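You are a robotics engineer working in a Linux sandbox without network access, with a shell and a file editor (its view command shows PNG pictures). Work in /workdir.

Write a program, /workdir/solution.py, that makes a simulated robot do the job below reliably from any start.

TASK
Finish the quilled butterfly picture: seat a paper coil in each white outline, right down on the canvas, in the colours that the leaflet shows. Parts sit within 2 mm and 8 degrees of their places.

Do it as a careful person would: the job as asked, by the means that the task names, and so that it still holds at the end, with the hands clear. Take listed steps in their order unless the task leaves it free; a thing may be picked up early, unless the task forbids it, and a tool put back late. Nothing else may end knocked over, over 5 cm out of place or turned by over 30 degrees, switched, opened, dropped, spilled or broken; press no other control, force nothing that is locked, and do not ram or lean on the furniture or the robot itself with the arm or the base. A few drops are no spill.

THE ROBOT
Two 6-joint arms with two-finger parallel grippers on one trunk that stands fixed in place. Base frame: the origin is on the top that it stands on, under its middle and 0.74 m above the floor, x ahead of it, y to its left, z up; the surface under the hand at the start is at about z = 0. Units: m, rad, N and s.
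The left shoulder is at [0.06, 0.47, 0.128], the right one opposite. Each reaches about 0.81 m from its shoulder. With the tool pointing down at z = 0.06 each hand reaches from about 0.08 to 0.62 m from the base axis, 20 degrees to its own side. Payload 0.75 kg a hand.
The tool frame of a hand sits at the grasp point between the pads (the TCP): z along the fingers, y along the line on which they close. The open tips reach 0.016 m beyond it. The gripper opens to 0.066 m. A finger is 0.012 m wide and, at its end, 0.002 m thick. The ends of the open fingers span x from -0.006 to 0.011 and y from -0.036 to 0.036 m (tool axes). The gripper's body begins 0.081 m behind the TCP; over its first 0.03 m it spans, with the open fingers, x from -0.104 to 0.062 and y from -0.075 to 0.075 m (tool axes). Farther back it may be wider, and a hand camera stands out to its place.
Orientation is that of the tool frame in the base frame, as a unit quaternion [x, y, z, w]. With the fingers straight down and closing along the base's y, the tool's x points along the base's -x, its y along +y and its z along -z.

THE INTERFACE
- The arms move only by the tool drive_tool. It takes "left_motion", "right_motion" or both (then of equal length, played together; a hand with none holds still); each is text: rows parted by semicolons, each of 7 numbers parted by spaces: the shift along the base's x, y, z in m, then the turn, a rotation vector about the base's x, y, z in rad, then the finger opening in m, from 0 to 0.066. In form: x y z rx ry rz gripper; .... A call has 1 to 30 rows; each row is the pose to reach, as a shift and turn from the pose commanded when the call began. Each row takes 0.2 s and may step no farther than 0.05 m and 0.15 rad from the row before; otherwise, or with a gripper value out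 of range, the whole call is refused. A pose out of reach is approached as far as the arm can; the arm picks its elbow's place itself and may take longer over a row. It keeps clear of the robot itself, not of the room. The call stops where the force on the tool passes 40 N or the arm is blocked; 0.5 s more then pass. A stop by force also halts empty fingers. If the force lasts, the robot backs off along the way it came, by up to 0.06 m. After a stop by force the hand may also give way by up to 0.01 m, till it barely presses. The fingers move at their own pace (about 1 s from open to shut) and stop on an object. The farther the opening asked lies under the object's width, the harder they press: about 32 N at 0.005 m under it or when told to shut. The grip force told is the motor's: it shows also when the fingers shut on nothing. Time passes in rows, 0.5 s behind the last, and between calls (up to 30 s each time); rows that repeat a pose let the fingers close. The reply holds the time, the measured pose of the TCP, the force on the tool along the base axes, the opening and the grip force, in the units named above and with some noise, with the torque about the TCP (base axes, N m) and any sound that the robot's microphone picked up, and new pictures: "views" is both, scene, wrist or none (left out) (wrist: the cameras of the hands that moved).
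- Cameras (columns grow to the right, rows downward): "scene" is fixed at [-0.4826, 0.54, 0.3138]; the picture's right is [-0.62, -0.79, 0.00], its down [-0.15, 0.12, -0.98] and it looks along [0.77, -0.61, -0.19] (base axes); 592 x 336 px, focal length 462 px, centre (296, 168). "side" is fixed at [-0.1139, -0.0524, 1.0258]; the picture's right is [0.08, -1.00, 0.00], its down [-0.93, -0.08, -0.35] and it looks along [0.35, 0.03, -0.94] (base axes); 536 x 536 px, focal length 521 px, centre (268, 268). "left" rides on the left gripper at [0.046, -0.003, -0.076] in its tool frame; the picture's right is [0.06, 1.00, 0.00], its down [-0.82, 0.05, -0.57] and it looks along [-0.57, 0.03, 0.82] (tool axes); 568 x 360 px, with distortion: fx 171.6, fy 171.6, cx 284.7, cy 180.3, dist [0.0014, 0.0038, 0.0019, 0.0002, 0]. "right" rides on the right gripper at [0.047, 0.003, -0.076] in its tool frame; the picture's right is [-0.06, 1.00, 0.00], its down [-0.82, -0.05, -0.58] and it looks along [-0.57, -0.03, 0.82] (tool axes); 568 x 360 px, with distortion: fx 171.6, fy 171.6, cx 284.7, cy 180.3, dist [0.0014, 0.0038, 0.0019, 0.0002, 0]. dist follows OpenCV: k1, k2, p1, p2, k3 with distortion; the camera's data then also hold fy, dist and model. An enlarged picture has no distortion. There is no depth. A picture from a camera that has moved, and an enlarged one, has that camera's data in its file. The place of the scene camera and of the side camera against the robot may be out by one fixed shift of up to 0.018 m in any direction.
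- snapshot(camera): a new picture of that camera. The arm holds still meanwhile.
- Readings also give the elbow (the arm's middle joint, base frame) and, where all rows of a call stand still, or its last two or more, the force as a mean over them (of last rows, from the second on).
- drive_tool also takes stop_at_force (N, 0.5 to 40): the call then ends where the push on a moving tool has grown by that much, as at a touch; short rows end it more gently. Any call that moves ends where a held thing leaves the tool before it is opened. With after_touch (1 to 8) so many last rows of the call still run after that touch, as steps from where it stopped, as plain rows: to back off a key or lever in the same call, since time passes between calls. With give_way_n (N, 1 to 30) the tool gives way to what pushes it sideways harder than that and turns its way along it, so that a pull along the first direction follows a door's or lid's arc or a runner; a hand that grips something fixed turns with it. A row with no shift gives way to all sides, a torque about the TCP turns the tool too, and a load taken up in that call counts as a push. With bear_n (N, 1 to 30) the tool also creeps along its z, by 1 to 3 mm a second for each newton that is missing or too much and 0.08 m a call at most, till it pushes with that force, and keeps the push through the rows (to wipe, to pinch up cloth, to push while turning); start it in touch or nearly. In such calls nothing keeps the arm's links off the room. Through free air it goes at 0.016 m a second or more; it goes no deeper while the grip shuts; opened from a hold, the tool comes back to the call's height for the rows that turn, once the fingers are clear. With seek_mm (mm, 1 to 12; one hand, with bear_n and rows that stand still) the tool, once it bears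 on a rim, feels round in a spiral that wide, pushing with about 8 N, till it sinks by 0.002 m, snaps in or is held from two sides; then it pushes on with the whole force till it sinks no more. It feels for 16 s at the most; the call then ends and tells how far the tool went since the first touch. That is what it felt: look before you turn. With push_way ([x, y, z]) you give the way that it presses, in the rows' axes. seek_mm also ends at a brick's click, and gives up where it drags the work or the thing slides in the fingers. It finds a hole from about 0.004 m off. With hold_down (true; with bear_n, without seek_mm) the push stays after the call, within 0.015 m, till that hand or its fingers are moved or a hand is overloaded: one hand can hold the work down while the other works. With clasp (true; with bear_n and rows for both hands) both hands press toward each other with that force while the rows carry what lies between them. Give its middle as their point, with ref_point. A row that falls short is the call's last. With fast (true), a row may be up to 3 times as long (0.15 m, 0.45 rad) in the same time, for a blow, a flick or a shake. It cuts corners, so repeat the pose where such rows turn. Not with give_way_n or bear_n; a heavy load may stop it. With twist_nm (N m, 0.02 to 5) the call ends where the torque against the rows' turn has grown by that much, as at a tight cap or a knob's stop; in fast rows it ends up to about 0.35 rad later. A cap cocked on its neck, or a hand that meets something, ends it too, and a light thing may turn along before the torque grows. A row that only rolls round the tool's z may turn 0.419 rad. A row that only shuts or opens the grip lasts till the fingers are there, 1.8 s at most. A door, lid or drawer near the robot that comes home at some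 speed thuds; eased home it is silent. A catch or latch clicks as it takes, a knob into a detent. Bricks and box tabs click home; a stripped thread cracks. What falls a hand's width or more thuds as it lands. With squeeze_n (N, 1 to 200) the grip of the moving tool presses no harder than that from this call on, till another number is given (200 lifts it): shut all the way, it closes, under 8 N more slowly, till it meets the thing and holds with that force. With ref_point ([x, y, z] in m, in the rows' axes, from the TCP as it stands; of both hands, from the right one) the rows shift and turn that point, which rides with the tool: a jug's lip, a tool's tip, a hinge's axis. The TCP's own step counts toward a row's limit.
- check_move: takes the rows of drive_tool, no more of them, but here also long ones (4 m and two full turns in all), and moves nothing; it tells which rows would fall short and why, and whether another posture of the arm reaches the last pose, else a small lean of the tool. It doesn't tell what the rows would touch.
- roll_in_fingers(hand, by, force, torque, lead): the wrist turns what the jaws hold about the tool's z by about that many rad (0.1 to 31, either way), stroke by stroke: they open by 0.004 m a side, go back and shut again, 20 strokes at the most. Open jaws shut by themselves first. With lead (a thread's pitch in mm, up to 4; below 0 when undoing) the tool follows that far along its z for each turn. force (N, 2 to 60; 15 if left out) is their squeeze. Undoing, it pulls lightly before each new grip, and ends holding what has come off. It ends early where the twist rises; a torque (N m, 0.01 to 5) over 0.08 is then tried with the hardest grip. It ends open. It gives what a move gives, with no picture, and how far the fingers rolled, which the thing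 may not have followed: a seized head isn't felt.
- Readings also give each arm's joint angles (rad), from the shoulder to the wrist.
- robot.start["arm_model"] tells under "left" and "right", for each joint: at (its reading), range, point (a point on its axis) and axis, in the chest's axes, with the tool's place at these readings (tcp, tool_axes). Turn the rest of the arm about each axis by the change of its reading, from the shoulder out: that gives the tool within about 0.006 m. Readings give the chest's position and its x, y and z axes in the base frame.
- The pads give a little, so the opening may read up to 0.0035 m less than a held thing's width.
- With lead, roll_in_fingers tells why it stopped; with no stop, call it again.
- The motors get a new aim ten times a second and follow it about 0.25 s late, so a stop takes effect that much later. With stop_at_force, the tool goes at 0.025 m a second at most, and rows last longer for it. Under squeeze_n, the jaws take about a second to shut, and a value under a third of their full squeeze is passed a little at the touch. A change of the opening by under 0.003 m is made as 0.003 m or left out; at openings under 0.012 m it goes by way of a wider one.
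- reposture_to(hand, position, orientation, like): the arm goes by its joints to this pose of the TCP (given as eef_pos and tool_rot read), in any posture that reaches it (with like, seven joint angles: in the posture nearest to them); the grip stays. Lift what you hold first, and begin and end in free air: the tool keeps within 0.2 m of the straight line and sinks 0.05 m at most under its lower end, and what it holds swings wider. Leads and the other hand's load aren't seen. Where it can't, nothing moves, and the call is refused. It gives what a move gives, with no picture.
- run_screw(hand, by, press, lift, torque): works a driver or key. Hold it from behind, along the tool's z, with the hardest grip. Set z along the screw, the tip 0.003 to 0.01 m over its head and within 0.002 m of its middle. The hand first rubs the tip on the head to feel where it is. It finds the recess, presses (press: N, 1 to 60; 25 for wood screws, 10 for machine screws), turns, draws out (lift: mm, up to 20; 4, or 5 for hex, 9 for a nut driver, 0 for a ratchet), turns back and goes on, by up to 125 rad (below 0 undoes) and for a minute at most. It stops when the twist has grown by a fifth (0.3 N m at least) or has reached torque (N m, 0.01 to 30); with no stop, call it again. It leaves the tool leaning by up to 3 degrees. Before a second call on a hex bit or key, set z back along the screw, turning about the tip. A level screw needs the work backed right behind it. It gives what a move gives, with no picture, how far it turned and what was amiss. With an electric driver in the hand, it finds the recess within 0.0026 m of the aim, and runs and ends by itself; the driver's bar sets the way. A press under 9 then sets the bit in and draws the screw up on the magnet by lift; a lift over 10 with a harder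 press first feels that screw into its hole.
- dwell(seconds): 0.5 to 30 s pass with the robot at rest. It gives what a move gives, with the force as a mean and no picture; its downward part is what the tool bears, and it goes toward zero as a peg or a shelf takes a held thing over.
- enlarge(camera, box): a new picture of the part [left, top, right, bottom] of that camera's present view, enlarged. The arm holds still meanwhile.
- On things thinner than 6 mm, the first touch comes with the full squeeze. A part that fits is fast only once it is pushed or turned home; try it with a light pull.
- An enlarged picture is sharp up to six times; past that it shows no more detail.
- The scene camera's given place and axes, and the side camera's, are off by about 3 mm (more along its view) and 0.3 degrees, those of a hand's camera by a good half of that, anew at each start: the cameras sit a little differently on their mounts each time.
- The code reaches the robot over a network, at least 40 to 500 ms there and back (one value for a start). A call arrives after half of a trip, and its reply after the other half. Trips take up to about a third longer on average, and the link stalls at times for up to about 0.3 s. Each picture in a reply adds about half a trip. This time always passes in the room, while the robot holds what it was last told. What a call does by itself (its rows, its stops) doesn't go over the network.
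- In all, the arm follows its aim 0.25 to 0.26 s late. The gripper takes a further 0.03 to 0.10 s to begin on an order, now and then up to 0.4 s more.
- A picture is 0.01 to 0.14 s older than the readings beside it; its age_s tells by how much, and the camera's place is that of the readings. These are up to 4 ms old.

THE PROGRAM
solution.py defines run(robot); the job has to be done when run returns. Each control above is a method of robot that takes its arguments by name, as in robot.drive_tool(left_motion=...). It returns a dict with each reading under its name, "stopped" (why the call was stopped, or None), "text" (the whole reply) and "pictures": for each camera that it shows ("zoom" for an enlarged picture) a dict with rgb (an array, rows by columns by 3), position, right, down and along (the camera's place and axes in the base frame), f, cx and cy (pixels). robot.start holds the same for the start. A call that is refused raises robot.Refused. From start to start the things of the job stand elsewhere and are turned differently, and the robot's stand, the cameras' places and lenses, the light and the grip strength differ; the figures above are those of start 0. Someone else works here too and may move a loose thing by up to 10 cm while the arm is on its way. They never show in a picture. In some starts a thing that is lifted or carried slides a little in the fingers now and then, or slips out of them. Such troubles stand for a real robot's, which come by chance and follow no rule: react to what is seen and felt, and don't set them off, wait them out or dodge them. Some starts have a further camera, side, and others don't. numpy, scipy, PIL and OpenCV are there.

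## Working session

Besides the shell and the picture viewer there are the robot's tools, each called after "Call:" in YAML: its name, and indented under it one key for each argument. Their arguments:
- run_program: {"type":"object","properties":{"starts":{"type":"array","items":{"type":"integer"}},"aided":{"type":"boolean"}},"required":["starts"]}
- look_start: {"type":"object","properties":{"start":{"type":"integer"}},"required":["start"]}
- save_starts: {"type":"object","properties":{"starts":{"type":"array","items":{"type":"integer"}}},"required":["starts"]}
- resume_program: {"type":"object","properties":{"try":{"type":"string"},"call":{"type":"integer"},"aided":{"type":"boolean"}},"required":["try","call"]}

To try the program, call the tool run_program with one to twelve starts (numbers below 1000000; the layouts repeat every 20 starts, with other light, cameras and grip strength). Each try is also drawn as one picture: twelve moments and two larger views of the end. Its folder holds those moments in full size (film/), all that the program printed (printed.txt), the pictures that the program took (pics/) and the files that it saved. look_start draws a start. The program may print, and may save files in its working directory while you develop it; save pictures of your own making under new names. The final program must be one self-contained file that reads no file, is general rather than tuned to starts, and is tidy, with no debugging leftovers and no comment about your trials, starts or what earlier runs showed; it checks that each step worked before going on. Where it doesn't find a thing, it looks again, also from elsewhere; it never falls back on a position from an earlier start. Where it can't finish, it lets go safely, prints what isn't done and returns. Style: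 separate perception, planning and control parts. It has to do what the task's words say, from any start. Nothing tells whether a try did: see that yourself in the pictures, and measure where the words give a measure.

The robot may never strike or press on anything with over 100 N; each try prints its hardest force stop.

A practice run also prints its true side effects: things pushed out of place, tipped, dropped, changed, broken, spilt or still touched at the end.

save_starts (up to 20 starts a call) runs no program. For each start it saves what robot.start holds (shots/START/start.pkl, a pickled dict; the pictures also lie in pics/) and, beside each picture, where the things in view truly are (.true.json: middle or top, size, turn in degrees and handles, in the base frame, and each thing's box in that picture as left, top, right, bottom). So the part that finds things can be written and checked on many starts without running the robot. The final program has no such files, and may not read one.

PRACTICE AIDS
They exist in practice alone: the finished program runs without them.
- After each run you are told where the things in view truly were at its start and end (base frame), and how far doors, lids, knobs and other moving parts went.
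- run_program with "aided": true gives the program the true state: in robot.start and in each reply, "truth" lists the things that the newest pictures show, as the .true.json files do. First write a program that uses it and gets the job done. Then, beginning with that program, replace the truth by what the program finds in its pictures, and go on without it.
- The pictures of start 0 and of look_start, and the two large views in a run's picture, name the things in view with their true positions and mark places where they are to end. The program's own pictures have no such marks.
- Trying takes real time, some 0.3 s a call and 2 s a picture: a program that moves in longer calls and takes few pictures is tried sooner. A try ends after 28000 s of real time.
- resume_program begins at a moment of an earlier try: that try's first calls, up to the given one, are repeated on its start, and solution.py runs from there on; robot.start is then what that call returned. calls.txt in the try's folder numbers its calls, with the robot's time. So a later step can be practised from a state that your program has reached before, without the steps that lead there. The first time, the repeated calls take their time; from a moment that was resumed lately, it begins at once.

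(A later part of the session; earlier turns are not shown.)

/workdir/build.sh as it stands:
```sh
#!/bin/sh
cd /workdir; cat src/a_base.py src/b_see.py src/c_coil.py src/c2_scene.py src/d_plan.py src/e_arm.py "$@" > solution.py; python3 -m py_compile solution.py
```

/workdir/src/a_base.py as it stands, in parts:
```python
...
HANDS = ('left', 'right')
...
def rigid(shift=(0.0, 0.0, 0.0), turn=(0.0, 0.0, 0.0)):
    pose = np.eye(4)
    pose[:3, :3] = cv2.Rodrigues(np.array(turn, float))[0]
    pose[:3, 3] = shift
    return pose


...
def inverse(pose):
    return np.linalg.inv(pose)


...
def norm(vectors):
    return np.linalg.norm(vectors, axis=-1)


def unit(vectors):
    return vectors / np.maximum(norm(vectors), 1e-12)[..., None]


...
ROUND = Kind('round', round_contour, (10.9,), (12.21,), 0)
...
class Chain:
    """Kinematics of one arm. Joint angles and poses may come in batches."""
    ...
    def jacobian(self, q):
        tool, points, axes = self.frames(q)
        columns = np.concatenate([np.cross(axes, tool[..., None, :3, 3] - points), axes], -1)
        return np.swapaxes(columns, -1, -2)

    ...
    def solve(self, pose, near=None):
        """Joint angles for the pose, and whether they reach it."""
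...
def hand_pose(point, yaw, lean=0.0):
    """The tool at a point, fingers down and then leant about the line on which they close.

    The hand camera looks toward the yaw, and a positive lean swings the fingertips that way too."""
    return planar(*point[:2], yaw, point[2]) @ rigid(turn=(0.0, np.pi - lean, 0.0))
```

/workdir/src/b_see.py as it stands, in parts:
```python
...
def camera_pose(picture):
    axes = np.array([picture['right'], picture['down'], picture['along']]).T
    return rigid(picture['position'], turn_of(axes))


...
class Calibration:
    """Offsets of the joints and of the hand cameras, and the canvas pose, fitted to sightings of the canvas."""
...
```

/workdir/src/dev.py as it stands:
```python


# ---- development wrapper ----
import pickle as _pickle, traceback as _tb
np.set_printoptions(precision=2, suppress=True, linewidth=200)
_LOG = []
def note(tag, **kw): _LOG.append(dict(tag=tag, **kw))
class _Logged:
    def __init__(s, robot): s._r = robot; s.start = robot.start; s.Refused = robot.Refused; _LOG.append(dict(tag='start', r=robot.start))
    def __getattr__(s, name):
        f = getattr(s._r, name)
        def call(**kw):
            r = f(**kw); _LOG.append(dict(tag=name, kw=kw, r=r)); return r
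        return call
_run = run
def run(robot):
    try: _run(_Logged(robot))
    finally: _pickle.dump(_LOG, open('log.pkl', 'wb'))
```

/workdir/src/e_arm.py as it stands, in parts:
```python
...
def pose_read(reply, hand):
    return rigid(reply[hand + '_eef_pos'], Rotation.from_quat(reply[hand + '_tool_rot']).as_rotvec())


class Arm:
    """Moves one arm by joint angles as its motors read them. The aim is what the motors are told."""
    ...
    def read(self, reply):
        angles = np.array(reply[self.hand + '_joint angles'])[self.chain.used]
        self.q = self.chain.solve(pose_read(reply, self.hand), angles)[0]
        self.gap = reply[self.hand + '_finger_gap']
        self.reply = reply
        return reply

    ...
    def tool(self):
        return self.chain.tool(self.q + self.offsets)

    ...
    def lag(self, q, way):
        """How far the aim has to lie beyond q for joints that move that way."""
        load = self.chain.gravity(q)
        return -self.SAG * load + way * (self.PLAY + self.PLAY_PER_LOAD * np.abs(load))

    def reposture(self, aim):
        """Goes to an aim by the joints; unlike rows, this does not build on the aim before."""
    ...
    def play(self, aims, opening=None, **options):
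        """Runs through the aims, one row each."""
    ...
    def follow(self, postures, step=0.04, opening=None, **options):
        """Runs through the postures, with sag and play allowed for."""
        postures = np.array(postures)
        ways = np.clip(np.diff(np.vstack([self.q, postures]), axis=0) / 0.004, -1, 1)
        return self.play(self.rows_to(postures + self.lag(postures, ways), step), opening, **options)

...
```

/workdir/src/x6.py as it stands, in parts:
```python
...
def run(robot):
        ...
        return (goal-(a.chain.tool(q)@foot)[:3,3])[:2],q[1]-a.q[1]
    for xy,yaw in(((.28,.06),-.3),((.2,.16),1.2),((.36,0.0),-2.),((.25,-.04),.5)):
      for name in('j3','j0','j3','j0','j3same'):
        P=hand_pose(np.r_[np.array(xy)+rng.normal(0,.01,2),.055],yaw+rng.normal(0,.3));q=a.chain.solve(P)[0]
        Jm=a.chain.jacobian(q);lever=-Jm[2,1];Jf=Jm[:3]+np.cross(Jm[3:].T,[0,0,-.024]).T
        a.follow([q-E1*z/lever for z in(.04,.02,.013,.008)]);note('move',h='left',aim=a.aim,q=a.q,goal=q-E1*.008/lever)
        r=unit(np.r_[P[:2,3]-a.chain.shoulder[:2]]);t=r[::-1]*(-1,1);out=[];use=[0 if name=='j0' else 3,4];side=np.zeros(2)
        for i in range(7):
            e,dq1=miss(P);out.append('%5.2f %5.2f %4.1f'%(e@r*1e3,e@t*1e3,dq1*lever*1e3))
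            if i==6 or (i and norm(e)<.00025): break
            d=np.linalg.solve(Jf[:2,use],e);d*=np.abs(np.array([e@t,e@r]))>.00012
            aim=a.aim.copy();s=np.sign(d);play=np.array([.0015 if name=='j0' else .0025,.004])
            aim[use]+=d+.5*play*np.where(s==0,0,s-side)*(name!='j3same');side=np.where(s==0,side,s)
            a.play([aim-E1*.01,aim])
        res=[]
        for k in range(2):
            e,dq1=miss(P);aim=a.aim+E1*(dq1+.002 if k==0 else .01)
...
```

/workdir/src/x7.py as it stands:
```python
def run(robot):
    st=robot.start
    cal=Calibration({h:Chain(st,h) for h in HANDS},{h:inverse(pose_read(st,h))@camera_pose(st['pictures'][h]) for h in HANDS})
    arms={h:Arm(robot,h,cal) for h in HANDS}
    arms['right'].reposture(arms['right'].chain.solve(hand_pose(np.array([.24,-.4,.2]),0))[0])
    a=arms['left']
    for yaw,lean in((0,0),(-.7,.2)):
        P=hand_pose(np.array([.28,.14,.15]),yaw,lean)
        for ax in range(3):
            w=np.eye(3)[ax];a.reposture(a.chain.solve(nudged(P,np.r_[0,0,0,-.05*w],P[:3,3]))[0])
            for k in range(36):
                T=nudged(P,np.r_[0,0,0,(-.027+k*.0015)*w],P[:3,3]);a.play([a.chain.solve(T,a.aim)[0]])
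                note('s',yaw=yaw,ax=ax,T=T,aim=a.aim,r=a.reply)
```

View /workdir/v/a.png

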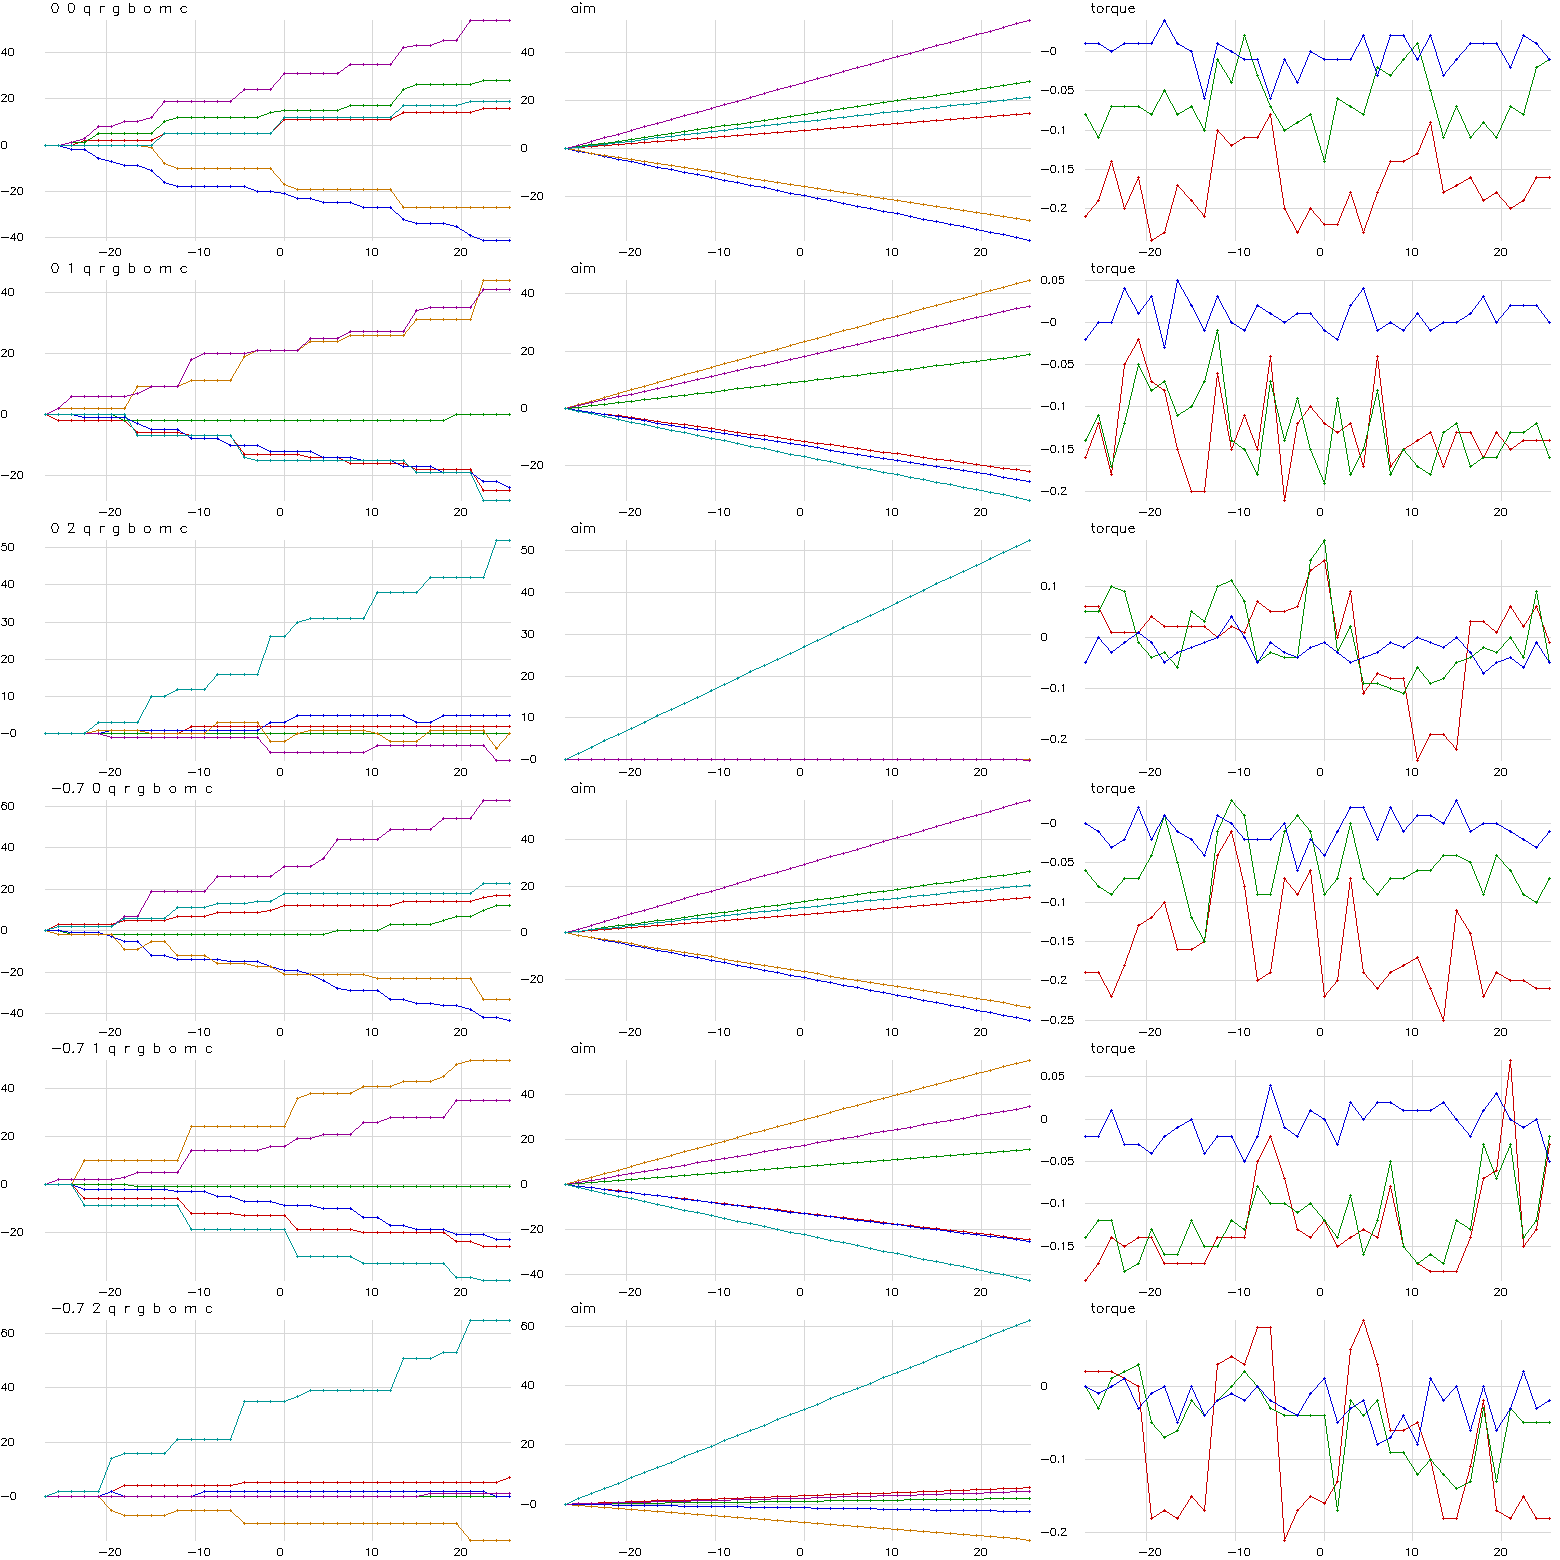

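```bash
cd /workdir
cat > src/x8.py <<'E'

U=np.array([1e3,1e3,1e3,57.3,57.3,57.3])
def shift(a,ds):
    T=a.chain.tool(a.aim);aims=a.chain.solve(np.array([rigid(d)@T for d in ds]),a.aim)[0]
    a.read(a.robot.drive_tool(left_motion=';'.join('%.6f %.6f %.6f 0 0 0 %.4f'%(*d,a.opening) for d in ds),views='none'));a.aim=aims[-1]
def arc(ch,q):
    Jm=ch.jacobian(q);d=np.r_[0,0,1,-np.linalg.solve(Jm[3:,3:],Jm[3:,2])];v=Jm[:3]@d
    return d/-v[2],v/-v[2]
def run(robot):
    st=robot.start;rng=np.random.default_rng(1)
    cal=Calibration({h:Chain(st,h) for h in HANDS},{h:inverse(pose_read(st,h))@camera_pose(st['pictures'][h]) for h in HANDS})
    arms={h:Arm(robot,h,cal) for h in HANDS}
    arms['right'].reposture(arms['right'].chain.solve(hand_pose(np.array([.24,-.4,.2]),0))[0])
    a=arms['left'];a.reposture(a.chain.solve(hand_pose(np.array([.28,.1,.15]),0))[0])
    foot=rigid((0,0,.024))
    for xy,yaw,lean in(((.28,.06),-.3,0),((.2,.16),1.2,0),((.36,0.0),-2.,0),((.25,-.04),.5,0),((.2,-.02),.5,-.4)):
      for name in('plain','side','plain','side'):
        P=hand_pose(np.r_[np.array(xy)+rng.normal(0,.01,2),.055],yaw+rng.normal(0,.3),lean);q=a.chain.solve(P)[0]
        d,v=arc(a.chain,q);goal=(P@foot)[:3,3];hover=.002
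        r=unit(np.r_[P[:2,3]-a.chain.shoulder[:2],0]);t=np.cross([0,0,1],r);out=[]
        def miss():
            e=goal-(a.tool@foot)[:3,3];return e+v*e[2]*(1,1,0)
        fmt=lambda e:'%5.2f %5.2f %4.1f'%(e@r*1e3,e@t*1e3,-e[2]*1e3)
        a.follow([q-d*.04,q-d*.02]);way=np.sign(d)*(np.abs(d)>.2)
        qs=np.array([q-d*z for z in(.014,.01,.006,hover+.001)]);a.play(qs+a.lag(qs,way));note('move',h='left',aim=a.aim,q=a.q,goal=qs[-1],way=way)
        for i in range(7):
            e=miss();out.append(fmt(e))
            if i==6 or (norm(e[:2])<.00025 and abs(e[2]+hover)<.001): break
            want=goal-v*hover-(a.tool@foot)[:3,3]
            Jq=a.chain.jacobian(a.q);Jf=Jq[:3]+np.cross(Jq[3:].T,a.tool[:3,2]*.024).T;Jf[:,1]=0
            c=np.linalg.solve(Jf@np.linalg.inv(a.chain.jacobian(a.aim))[:,:3],want*(1 if i==0 else .8))
            vc=arc(a.chain,a.aim)[1];sd=t*.003*(name=='side')
            shift(a,[c-vc*.01-sd,c-vc*.01-sd,c-vc*.007,c-vc*.004,c-vc*.002,c])
        res=[]
        for k in range(2):
            vc=arc(a.chain,a.aim)[1];shift(a,[vc*.001,vc*.002]);res.append(fmt(miss()))
        print('%6s'%name,'%5.2f'%(v@r),' => '.join(res),' || ',' | '.join(out))
E
./build.sh src/x8.py src/dev.py
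```

```text
(no output)
```

Call:
run_program:
  starts: [3,19]

```text
start 3: the program ran to its end; ended at 292 s after 189 calls; force stops 0; side effects: none; picture: runs/019_start3/film.png
truly, at the start (base frame, m): round coil middle [0.183, 0.195, 0.008], turned -7.0 degrees; petal coil middle [0.402, 0.251, 0.008], turned 3.0 degrees; petal coil middle [0.296, 0.334, 0.008], turned -133.0 degrees; petal coil middle [0.25, -0.192, 0.008], turned 91.0 degrees; petal coil middle [0.098, 0.188, 0.008], turned 58.0 degrees; petal coil middle [0.198, -0.271, 0.008], turned -69.0 degrees; petal coil middle [0.482, 0.113, 0.008], turned 85.0 degrees; leaf coil middle [0.47, -0.23, 0.008], turned -143.0 degrees; leaf coil middle [0.403, -0.388, 0.008], turned 130.0 degrees; wing coil middle [0.367, -0.172, 0.008], turned 161.0 degrees; wing coil middle [0.099, -0.22, 0.008], turned 34.0 degrees; outlined canvas middle [0.28, 0.02, 0.011], turned -90.0 degrees; leaflet middle [0.621, -0.04, 0.133], turned -90.0 degrees; dye tub middle [0.71, 0.32, 0.027], turned -105.0 degrees
truly, at the end (base frame, m): round coil middle [0.183, 0.195, 0.008], turned -7.0 degrees; petal coil middle [0.402, 0.251, 0.008], turned 3.0 degrees; petal coil middle [0.296, 0.334, 0.008], turned -133.0 degrees; petal coil middle [0.25, -0.192, 0.008], turned 91.0 degrees; petal coil middle [0.098, 0.188, 0.008], turned 58.0 degrees; petal coil middle [0.198, -0.271, 0.008], turned -69.0 degrees; petal coil middle [0.482, 0.113, 0.008], turned 85.0 degrees; leaf coil middle [0.47, -0.23, 0.008], turned -143.0 degrees; leaf coil middle [0.403, -0.388, 0.008], turned 130.0 degrees; wing coil middle [0.367, -0.172, 0.008], turned 161.0 degrees; wing coil middle [0.099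, -0.22, 0.008], turned 34.0 degrees; outlined canvas middle [0.28, 0.02, 0.011], turned -90.0 degrees; leaflet middle [0.621, -0.04, 0.133], turned -90.0 degrees; ribbon reel middle [0.625, -0.54, 0.011], turned -90.0 degrees
0.76  5.8 | -0.30  0.10  2.7 |  0.38 -0.44  1.6 |  0.07  0.27  1.5 | -0.05  0.16  2.4
 plain -0.66 -0.05 -0.07 -0.5 =>  0.51 -0.27 -2.3  ||  -0.58 -0.93  2.2 |  0.42  0.37  2.6 | -0.39  0.54  2.7 | -0.37  0.46  1.3 |  0.76  0.33  2.3 | -0.21  0.28  2.8 |  0.39  0.32  1.6
  side -0.68 -0.52 -0.12  0.8 => -0.11 -0.07 -1.5  ||   0.25 -0.92  3.0 |  0.30  1.06  2.7 |  0.15  0.70  2.4 | -0.37  0.71  2.5 | -0.24 -0.42  2.1 |  0.48  0.09  2.0 |  0.13 -0.06  2.4
 plain -0.11  0.91 -0.57 -2.4 =>  0.72 -0.65 -3.7  ||  -0.53  0.99 12.1 |  0.80  1.06 -1.2 | -0.54 -0.12  4.5 |  0.51 -0.36 -0.8 | -0.30 -0.54  3.1 | -0.98 -0.24  4.6 |  0.21 -0.52  2.0
  side -0.14  0.04  0.19  0.5 =>  0.18  0.01 -2.3  ||  -0.02  1.37  0.9 |  0.40  0.03  0.9 | -0.03  0.13  2.0
 plain  0.00 -0.56 -0.86  0.5 =>  0.91 -1.09 -4.5  ||  -0.83  0.92  7.7 |  1.68  0.67 -5.9 | -0.07  0.11  3.3 |  0.59 -0.01  0.3 | -0.31 -0.31  3.6 |  0.56 -0.95  1.1 | -0.20 -0.86  1.6
  side -0.09  0.49  0.50  0.6 =>  0.88  0.46 -2.9  ||   1.44  0.49 -2.5 | -0.68  0.52  4.8 | -0.57  0.54  3.6 |  0.96  0.02 -0.4 | -1.16  0.08  4.7 |  0.24 -0.19  0.5 |  0.29  0.79  3.0
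 plain -0.12 -0.19  0.41  1.4 => -0.63  0.51  0.5  ||   1.01 -1.58  3.3 |  0.33  0.57  0.1 | -0.66  0.64  3.5 |  0.57  0.67  0.4 | -0.66  0.99  4.2 |  0.35  0.52  0.3 | -0.70  0.39  4.8
  side -0.13  0.59  0.28 -0.2 =>  0.51  0.09 -2.8  ||   0.62  2.29  4.4 | -0.81  0.02  2.9 |  0.22 -0.42  2.7 |  0.33 -0.30  1.5 | -0.39 -0.30  2.6 | -0.46  0.64  3.0 |  0.43  0.20  1.3
 plain -0.14 -1.06 -0.34  1.3 => -0.60 -0.53 -1.4  ||   0.16  0.89  0.9 |  0.32  0.98  1.8 |  0.45  0.12  0.4 |  0.17 -0.35  2.6 |  0.65 -0.50  1.1 | -0.30 -0.27  3.5 | -0.97 -0.33  4.2
  side -0.17 -0.18  0.15  0.1 => -0.51  0.04 -0.3  ||   0.89  1.71  2.7 | -0.50  0.84  2.3 | -0.07 -0.25  2.5 |  0.22  0.24  1.9 | -0.16 -0.48  1.9 |  0.21  0.11  1.5
 plain -0.41 -0.14 -0.05  1.7 => -0.40 -0.17 -0.5  ||  -0.10  1.23 -0.5 |  0.10 -0.06  3.0
  side -0.36 -0.17 -0.19 -0.5 => -0.35 -0.21 -2.3  ||   1.04 -1.33  6.7 | -0.21  2.30 -0.6 | -0.20  1.04  1.3 |  0.82  0.68  1.0 | -0.58 -0.32  2.6 |  0.56 -0.94  2.8 |  0.07  0.15  0.7
 plain -0.39  0.22 -0.48  0.6 =>  0.14 -0.25 -1.2  ||  -0.12  0.86  1.0 |  0.34  0.79  2.2 |  0.21 -0.64  2.5 |  0.20 -0.83  2.1 | -0.30 -0.78  2.1 |  0.08 -0.71  2.1 |  0.00 -0.13  1.7
  side -0.31  0.57 -0.37 -0.2 => -0.17 -0.52 -2.0  ||   0.88 -0.52  9.5 |  0.63  1.74 -0.6 | -1.21  0.99  5.3 | -0.08 -0.05  0.1 |  0.28 -0.22  1.1 |  0.32  0.19  1.9 |  0.75  0.15  0.1

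start 19: the program ran to its end; ended at 303 s after 186 calls; force stops 0; side effects: none; picture: runs/019_start19/film.png
truly, at the start (base frame, m): round coil middle [0.182, 0.151, 0.008], turned 103.0 degrees; petal coil middle [0.342, 0.345, 0.008], turned -54.0 degrees; petal coil middle [0.154, 0.25, 0.008], turned -95.0 degrees; petal coil middle [0.049, -0.148, 0.008], turned -37.0 degrees; petal coil middle [0.316, 0.275, 0.008], turned -60.0 degrees; petal coil middle [0.251, -0.316, 0.008], turned 108.0 degrees; petal coil middle [0.4, 0.069, 0.008], turned -23.0 degrees; leaf coil middle [0.352, -0.262, 0.008], turned 60.0 degrees; leaf coil middle [0.497, -0.264, 0.008], turned 33.0 degrees; wing coil middle [0.289, -0.238, 0.008], turned -23.0 degrees; wing coil middle [0.07, -0.3, 0.008], turned 103.0 degrees; outlined canvas middle [0.23, -0.03, 0.011], turned -90.0 degrees; leaflet middle [0.567, -0.004, 0.133], turned -89.0 degrees; dye tub middle [0.66, 0.27, 0.027], turned -105.0 degrees; quilling class sign middle [0.63, 0.42, 0.036], turned -74.0 degrees
truly, at the end (base frame, m): round coil middle [0.182, 0.151, 0.008], turned 103.0 degrees; petal coil middle [0.342, 0.345, 0.008], turned -54.0 degrees; petal coil middle [0.154, 0.25, 0.008], turned -95.0 degrees; petal coil middle [0.049, -0.148, 0.008], turned -37.0 degrees; petal coil middle [0.316, 0.275, 0.008], turned -60.0 degrees; petal coil middle [0.251, -0.316, 0.008], turned 108.0 degrees; petal coil middle [0.4, 0.069, 0.008], turned -23.0 degrees; leaf coil middle [0.352, -0.262, 0.008], turned 60.0 degrees; leaf coil middle [0.497, -0.264, 0.008], turned 33.0 degrees; wing coil middle [0.289, -0.238, 0.008], turned -23.0 degrees; wing coil middle [0.07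, -0.3, 0.008], turned 103.0 degrees; outlined canvas middle [0.23, -0.03, 0.011], turned -90.0 degrees; leaflet middle [0.567, -0.004, 0.133], turned -89.0 degrees; ribbon reel middle [0.575, -0.59, 0.011], turned -90.0 degrees; varnish tub middle [0.63, -0.49, 0.04], turned -90.0 degrees
1 -1.8  ||   1.14  0.06  5.2 | -0.69  0.53  3.0 |  0.20  0.58  1.5 | -0.46  0.42  2.2 |  0.29 -0.27  1.4 |  0.12 -0.46  2.3 | -0.00 -0.27  1.3
 plain -0.66  0.37 -0.04  0.4 =>  1.09  0.13 -1.4  ||  -1.07  1.39  3.5 |  0.46 -1.03  2.8 |  0.47 -1.04  2.0 |  0.37 -0.95  1.8 | -0.96  0.72  2.4 |  0.35  0.50  1.5 |  0.40 -0.13  2.8
  side -0.68  0.33  0.21  0.4 =>  0.02  0.09 -1.7  ||  -0.03  0.84  3.4 | -0.01 -0.99  1.7 | -0.17  0.01  2.3
 plain -0.11  0.62 -0.91 -0.7 =>  0.38 -0.91 -2.5  ||  -0.65  0.54 12.4 |  0.32  0.64  2.1 | -0.16  0.34  1.1 |  0.27 -0.12  2.4 |  0.29 -0.76 -0.1 | -1.05 -0.77  4.6 |  0.30 -0.66  1.6
  side -0.14 -0.81 -0.18  2.7 =>  0.35 -0.88 -1.6  ||  -0.03  0.81  2.7 | -0.53  0.58  3.2 | -0.92 -0.22  5.2 |  2.03 -0.03 -2.5 |  0.36 -0.03  0.9 | -0.26  0.19  3.5 | -0.63 -0.04  3.9
 plain  0.00  0.68  0.05 -1.9 => -0.17  0.20 -2.2  ||  -0.93  0.69 15.5 | -0.82 -0.63  4.6 | -0.34 -0.77  2.6 |  0.63 -0.67  0.5 | -0.50 -0.26  3.7 | -0.22 -0.25  2.3 |  0.84 -0.06 -1.0
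  side -0.09  0.87 -0.25 -1.1 =>  0.66 -0.63 -1.9  ||  -0.31  1.24  0.5 |  1.17 -0.88  0.7 | -0.47  0.22  4.4 |  0.16  0.24  1.3 | -0.51 -0.06  3.4 | -0.04 -0.26  2.9 |  0.08 -0.59  2.8
 plain -0.12 -0.55 -0.42  0.2 => -0.74 -0.43 -1.4  ||  -0.81 -0.98  7.9 |  0.97  0.14 -0.1 |  0.31  0.59  1.8 | -0.02  0.69  1.8 | -0.47  0.53  3.5 |  0.60  0.44  1.7 |  0.16 -0.46  0.9
  side -0.12  0.12  0.23 -0.4 => -0.48  0.23 -0.5  ||  -0.31  2.32  4.6 |  0.37 -0.19  1.6 |  0.34 -0.32  0.9 |  0.40 -0.41  1.6 |  0.05  0.24  1.6
 plain -0.14 -1.05  0.33  1.9 => -0.54  0.16 -1.2  ||   1.18 -0.85  4.1 | -1.51  0.06  5.1 | -0.05  0.44  3.6 |  0.37  0.57  0.5 | -0.14  0.63  2.4 |  0.50  0.25  1.2 | -0.53  0.31  3.9
  side -0.17 -0.30 -0.10  0.7 =>  0.60 -0.20 -2.5  ||   0.02  2.44 -1.4 |  0.06 -0.95  2.5 |  0.14  0.29  2.4 |  0.42 -0.65  1.1 | -0.39 -0.24  2.9 | -0.52  0.76  4.6 | -0.07 -0.05  1.0
 plain -0.40  0.80 -0.34 -0.2 =>  0.30 -0.45 -1.2  ||  -1.30  0.63 -1.4 |  0.17  0.12  3.0 |  1.21  0.51  2.4 | -0.50 -0.03  3.7 |  0.52 -0.94  2.9 | -0.51 -1.16  3.9 |  0.84 -0.16  1.4
  side -0.36  0.32 -0.15 -1.4 =>  0.45 -0.13 -4.3  ||   1.77 -0.57  7.8 | -0.48  1.35  2.9 | -0.19  1.37  1.9 | -0.13 -0.35  1.6 |  0.10 -0.57  2.9 | -0.70  0.61  2.8 |  0.13 -0.09  0.7
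 plain -0.39 -0.39  0.06  0.7 => -0.36 -0.06 -0.5  ||   0.14  0.48  2.0 |  0.02  0.24  2.4
  side -0.31 -0.19 -0.28  0.1 =>  0.51 -0.53 -2.7  ||   1.47 -1.54  9.0 | -0.89  2.35  2.0 | -0.02  0.65  1.2 |  0.02  0.47  1.5 |  0.05 -0.17  2.2
```

```bash
cd /workdir && cat runs/019_start3/printed.txt; echo; cat runs/019_start19/printed.txt
```

```text
 plain -0.43  0.34  0.75 -0.8 => -0.06  0.50 -2.6  ||   1.61 -0.69  9.3 | -0.15 -0.35  1.5 | -0.34  0.11  1.8 | -1.05  0.47  3.3 |  0.93  0.62  0.5 | -0.73  0.69  2.4 |  0.21  0.57  1.7
  side -0.45 -0.13 -0.17 -0.2 => -0.02 -0.35 -2.9  ||   0.25 -0.59  3.0 | -0.21  2.05  2.7 | -0.43  0.30  3.6 |  0.55  0.17  1.9 | -0.03  0.33  2.7 |  0.03 -0.06  1.9
 plain -0.43  0.29  0.14 -1.2 =>  0.02  0.14 -2.6  ||   1.19  0.69  9.4 |  0.29 -0.34  0.6 | -0.28 -0.51  1.2 | -0.40 -0.17  3.9 |  0.40 -0.25  1.5 | -0.38 -0.06  1.7 |  0.61  0.30  1.2
  side -0.41  0.11 -0.09 -0.2 =>  0.37 -0.18 -2.5  ||   0.59  0.12  6.5 | -0.02  1.02  1.9 | -0.19  0.20  2.4 | -0.27  0.19  1.4 |  0.18 -0.07  1.6
 plain -0.67 -0.01 -0.37 -0.2 =>  0.45 -0.43 -2.4  ||  -0.90 -0.32  1.7 |  0.48  0.24  2.2 | -0.15  0.29  2.0 |  0.12  0.23  1.8 |  0.41  0.24  1.9 | -0.64  0.26  3.1 |  0.42 -0.24  0.8
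  side -0.66  0.23  0.06  0.5 => -0.22 -0.00 -1.6  ||   0.67  0.76  5.8 | -0.30  0.10  2.7 |  0.38 -0.44  1.6 |  0.07  0.27  1.5 | -0.05  0.16  2.4
 plain -0.66 -0.05 -0.07 -0.5 =>  0.51 -0.27 -2.3  ||  -0.58 -0.93  2.2 |  0.42  0.37  2.6 | -0.39  0.54  2.7 | -0.37  0.46  1.3 |  0.76  0.33  2.3 | -0.21  0.28  2.8 |  0.39  0.32  1.6
  side -0.68 -0.52 -0.12  0.8 => -0.11 -0.07 -1.5  ||   0.25 -0.92  3.0 |  0.30  1.06  2.7 |  0.15  0.70  2.4 | -0.37  0.71  2.5 | -0.24 -0.42  2.1 |  0.48  0.09  2.0 |  0.13 -0.06  2.4
 plain -0.11  0.91 -0.57 -2.4 =>  0.72 -0.65 -3.7  ||  -0.53  0.99 12.1 |  0.80  1.06 -1.2 | -0.54 -0.12  4.5 |  0.51 -0.36 -0.8 | -0.30 -0.54  3.1 | -0.98 -0.24  4.6 |  0.21 -0.52  2.0
  side -0.14  0.04  0.19  0.5 =>  0.18  0.01 -2.3  ||  -0.02  1.37  0.9 |  0.40  0.03  0.9 | -0.03  0.13  2.0
 plain  0.00 -0.56 -0.86  0.5 =>  0.91 -1.09 -4.5  ||  -0.83  0.92  7.7 |  1.68  0.67 -5.9 | -0.07  0.11  3.3 |  0.59 -0.01  0.3 | -0.31 -0.31  3.6 |  0.56 -0.95  1.1 | -0.20 -0.86  1.6
  side -0.09  0.49  0.50  0.6 =>  0.88  0.46 -2.9  ||   1.44  0.49 -2.5 | -0.68  0.52  4.8 | -0.57  0.54  3.6 |  0.96  0.02 -0.4 | -1.16  0.08  4.7 |  0.24 -0.19  0.5 |  0.29  0.79  3.0
 plain -0.12 -0.19  0.41  1.4 => -0.63  0.51  0.5  ||   1.01 -1.58  3.3 |  0.33  0.57  0.1 | -0.66  0.64  3.5 |  0.57  0.67  0.4 | -0.66  0.99  4.2 |  0.35  0.52  0.3 | -0.70  0.39  4.8
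  side -0.13  0.59  0.28 -0.2 =>  0.51  0.09 -2.8  ||   0.62  2.29  4.4 | -0.81  0.02  2.9 |  0.22 -0.42  2.7 |  0.33 -0.30  1.5 | -0.39 -0.30  2.6 | -0.46  0.64  3.0 |  0.43  0.20  1.3
 plain -0.14 -1.06 -0.34  1.3 => -0.60 -0.53 -1.4  ||   0.16  0.89  0.9 |  0.32  0.98  1.8 |  0.45  0.12  0.4 |  0.17 -0.35  2.6 |  0.65 -0.50  1.1 | -0.30 -0.27  3.5 | -0.97 -0.33  4.2
  side -0.17 -0.18  0.15  0.1 => -0.51  0.04 -0.3  ||   0.89  1.71  2.7 | -0.50  0.84  2.3 | -0.07 -0.25  2.5 |  0.22  0.24  1.9 | -0.16 -0.48  1.9 |  0.21  0.11  1.5
 plain -0.41 -0.14 -0.05  1.7 => -0.40 -0.17 -0.5  ||  -0.10  1.23 -0.5 |  0.10 -0.06  3.0
  side -0.36 -0.17 -0.19 -0.5 => -0.35 -0.21 -2.3  ||   1.04 -1.33  6.7 | -0.21  2.30 -0.6 | -0.20  1.04  1.3 |  0.82  0.68  1.0 | -0.58 -0.32  2.6 |  0.56 -0.94  2.8 |  0.07  0.15  0.7
 plain -0.39  0.22 -0.48  0.6 =>  0.14 -0.25 -1.2  ||  -0.12  0.86  1.0 |  0.34  0.79  2.2 |  0.21 -0.64  2.5 |  0.20 -0.83  2.1 | -0.30 -0.78  2.1 |  0.08 -0.71  2.1 |  0.00 -0.13  1.7
  side -0.31  0.57 -0.37 -0.2 => -0.17 -0.52 -2.0  ||   0.88 -0.52  9.5 |  0.63  1.74 -0.6 | -1.21  0.99  5.3 | -0.08 -0.05  0.1 |  0.28 -0.22  1.1 |  0.32  0.19  1.9 |  0.75  0.15  0.1

 plain -0.43 -0.03 -0.35 -0.1 =>  0.19 -0.39 -2.6  ||   1.66  0.43 10.1 | -0.77  0.25  1.4 | -0.23 -0.22  1.7 |  0.02 -0.19  1.7
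  side -0.45  0.51 -0.77 -0.6 =>  0.38 -1.02 -1.5  ||  -1.10  1.02  2.8 |  0.55  0.64  2.0 |  0.59  0.24  1.3 | -0.12 -1.08  2.5 |  0.35  0.85  2.2 | -0.95  0.07  3.6 |  0.47 -0.42  1.8
 plain -0.43 -0.48 -0.04  0.8 => -0.14 -0.11 -2.4  ||   0.79 -0.00 11.3 | -0.65 -0.04  1.6 |  0.62 -0.13  1.5 |  0.14 -0.17  0.7 |  0.23 -0.13  0.6 | -0.05 -0.08  2.1
  side -0.41 -0.19 -0.32 -0.2 => -0.89 -0.58 -1.3  ||   0.65  0.08  7.0 |  0.26  1.09  1.1 | -0.62 -0.33  2.5 |  0.28 -0.02  1.8 |  0.06  0.60  2.5 |  0.08  0.11  1.4
 plain -0.66 -0.07 -0.34  0.0 => -0.26 -0.33 -1.9  ||  -1.30  0.22  0.9 | -0.55  0.32  1.9 |  0.28  0.30  2.6 |  0.62 -0.01  2.0 |  0.55 -0.42  3.0 |  0.09 -0.37  3.2 |  0.07 -0.30  1.5
  side -0.66 -0.34 -0.40  0.1 => -0.43 -0.51 -1.8  ||   1.14  0.06  5.2 | -0.69  0.53  3.0 |  0.20  0.58  1.5 | -0.46  0.42  2.2 |  0.29 -0.27  1.4 |  0.12 -0.46  2.3 | -0.00 -0.27  1.3
 plain -0.66  0.37 -0.04  0.4 =>  1.09  0.13 -1.4  ||  -1.07  1.39  3.5 |  0.46 -1.03  2.8 |  0.47 -1.04  2.0 |  0.37 -0.95  1.8 | -0.96  0.72  2.4 |  0.35  0.50  1.5 |  0.40 -0.13  2.8
  side -0.68  0.33  0.21  0.4 =>  0.02  0.09 -1.7  ||  -0.03  0.84  3.4 | -0.01 -0.99  1.7 | -0.17  0.01  2.3
 plain -0.11  0.62 -0.91 -0.7 =>  0.38 -0.91 -2.5  ||  -0.65  0.54 12.4 |  0.32  0.64  2.1 | -0.16  0.34  1.1 |  0.27 -0.12  2.4 |  0.29 -0.76 -0.1 | -1.05 -0.77  4.6 |  0.30 -0.66  1.6
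  side -0.14 -0.81 -0.18  2.7 =>  0.35 -0.88 -1.6  ||  -0.03  0.81  2.7 | -0.53  0.58  3.2 | -0.92 -0.22  5.2 |  2.03 -0.03 -2.5 |  0.36 -0.03  0.9 | -0.26  0.19  3.5 | -0.63 -0.04  3.9
 plain  0.00  0.68  0.05 -1.9 => -0.17  0.20 -2.2  ||  -0.93  0.69 15.5 | -0.82 -0.63  4.6 | -0.34 -0.77  2.6 |  0.63 -0.67  0.5 | -0.50 -0.26  3.7 | -0.22 -0.25  2.3 |  0.84 -0.06 -1.0
  side -0.09  0.87 -0.25 -1.1 =>  0.66 -0.63 -1.9  ||  -0.31  1.24  0.5 |  1.17 -0.88  0.7 | -0.47  0.22  4.4 |  0.16  0.24  1.3 | -0.51 -0.06  3.4 | -0.04 -0.26  2.9 |  0.08 -0.59  2.8
 plain -0.12 -0.55 -0.42  0.2 => -0.74 -0.43 -1.4  ||  -0.81 -0.98  7.9 |  0.97  0.14 -0.1 |  0.31  0.59  1.8 | -0.02  0.69  1.8 | -0.47  0.53  3.5 |  0.60  0.44  1.7 |  0.16 -0.46  0.9
  side -0.12  0.12  0.23 -0.4 => -0.48  0.23 -0.5  ||  -0.31  2.32  4.6 |  0.37 -0.19  1.6 |  0.34 -0.32  0.9 |  0.40 -0.41  1.6 |  0.05  0.24  1.6
 plain -0.14 -1.05  0.33  1.9 => -0.54  0.16 -1.2  ||   1.18 -0.85  4.1 | -1.51  0.06  5.1 | -0.05  0.44  3.6 |  0.37  0.57  0.5 | -0.14  0.63  2.4 |  0.50  0.25  1.2 | -0.53  0.31  3.9
  side -0.17 -0.30 -0.10  0.7 =>  0.60 -0.20 -2.5  ||   0.02  2.44 -1.4 |  0.06 -0.95  2.5 |  0.14  0.29  2.4 |  0.42 -0.65  1.1 | -0.39 -0.24  2.9 | -0.52  0.76  4.6 | -0.07 -0.05  1.0
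 plain -0.40  0.80 -0.34 -0.2 =>  0.30 -0.45 -1.2  ||  -1.30  0.63 -1.4 |  0.17  0.12  3.0 |  1.21  0.51  2.4 | -0.50 -0.03  3.7 |  0.52 -0.94  2.9 | -0.51 -1.16  3.9 |  0.84 -0.16  1.4
  side -0.36  0.32 -0.15 -1.4 =>  0.45 -0.13 -4.3  ||   1.77 -0.57  7.8 | -0.48  1.35  2.9 | -0.19  1.37  1.9 | -0.13 -0.35  1.6 |  0.10 -0.57  2.9 | -0.70  0.61  2.8 |  0.13 -0.09  0.7
 plain -0.39 -0.39  0.06  0.7 => -0.36 -0.06 -0.5  ||   0.14  0.48  2.0 |  0.02  0.24  2.4
  side -0.31 -0.19 -0.28  0.1 =>  0.51 -0.53 -2.7  ||   1.47 -1.54  9.0 | -0.89  2.35  2.0 | -0.02  0.65  1.2 |  0.02  0.47  1.5 |  0.05 -0.17  2.2
```

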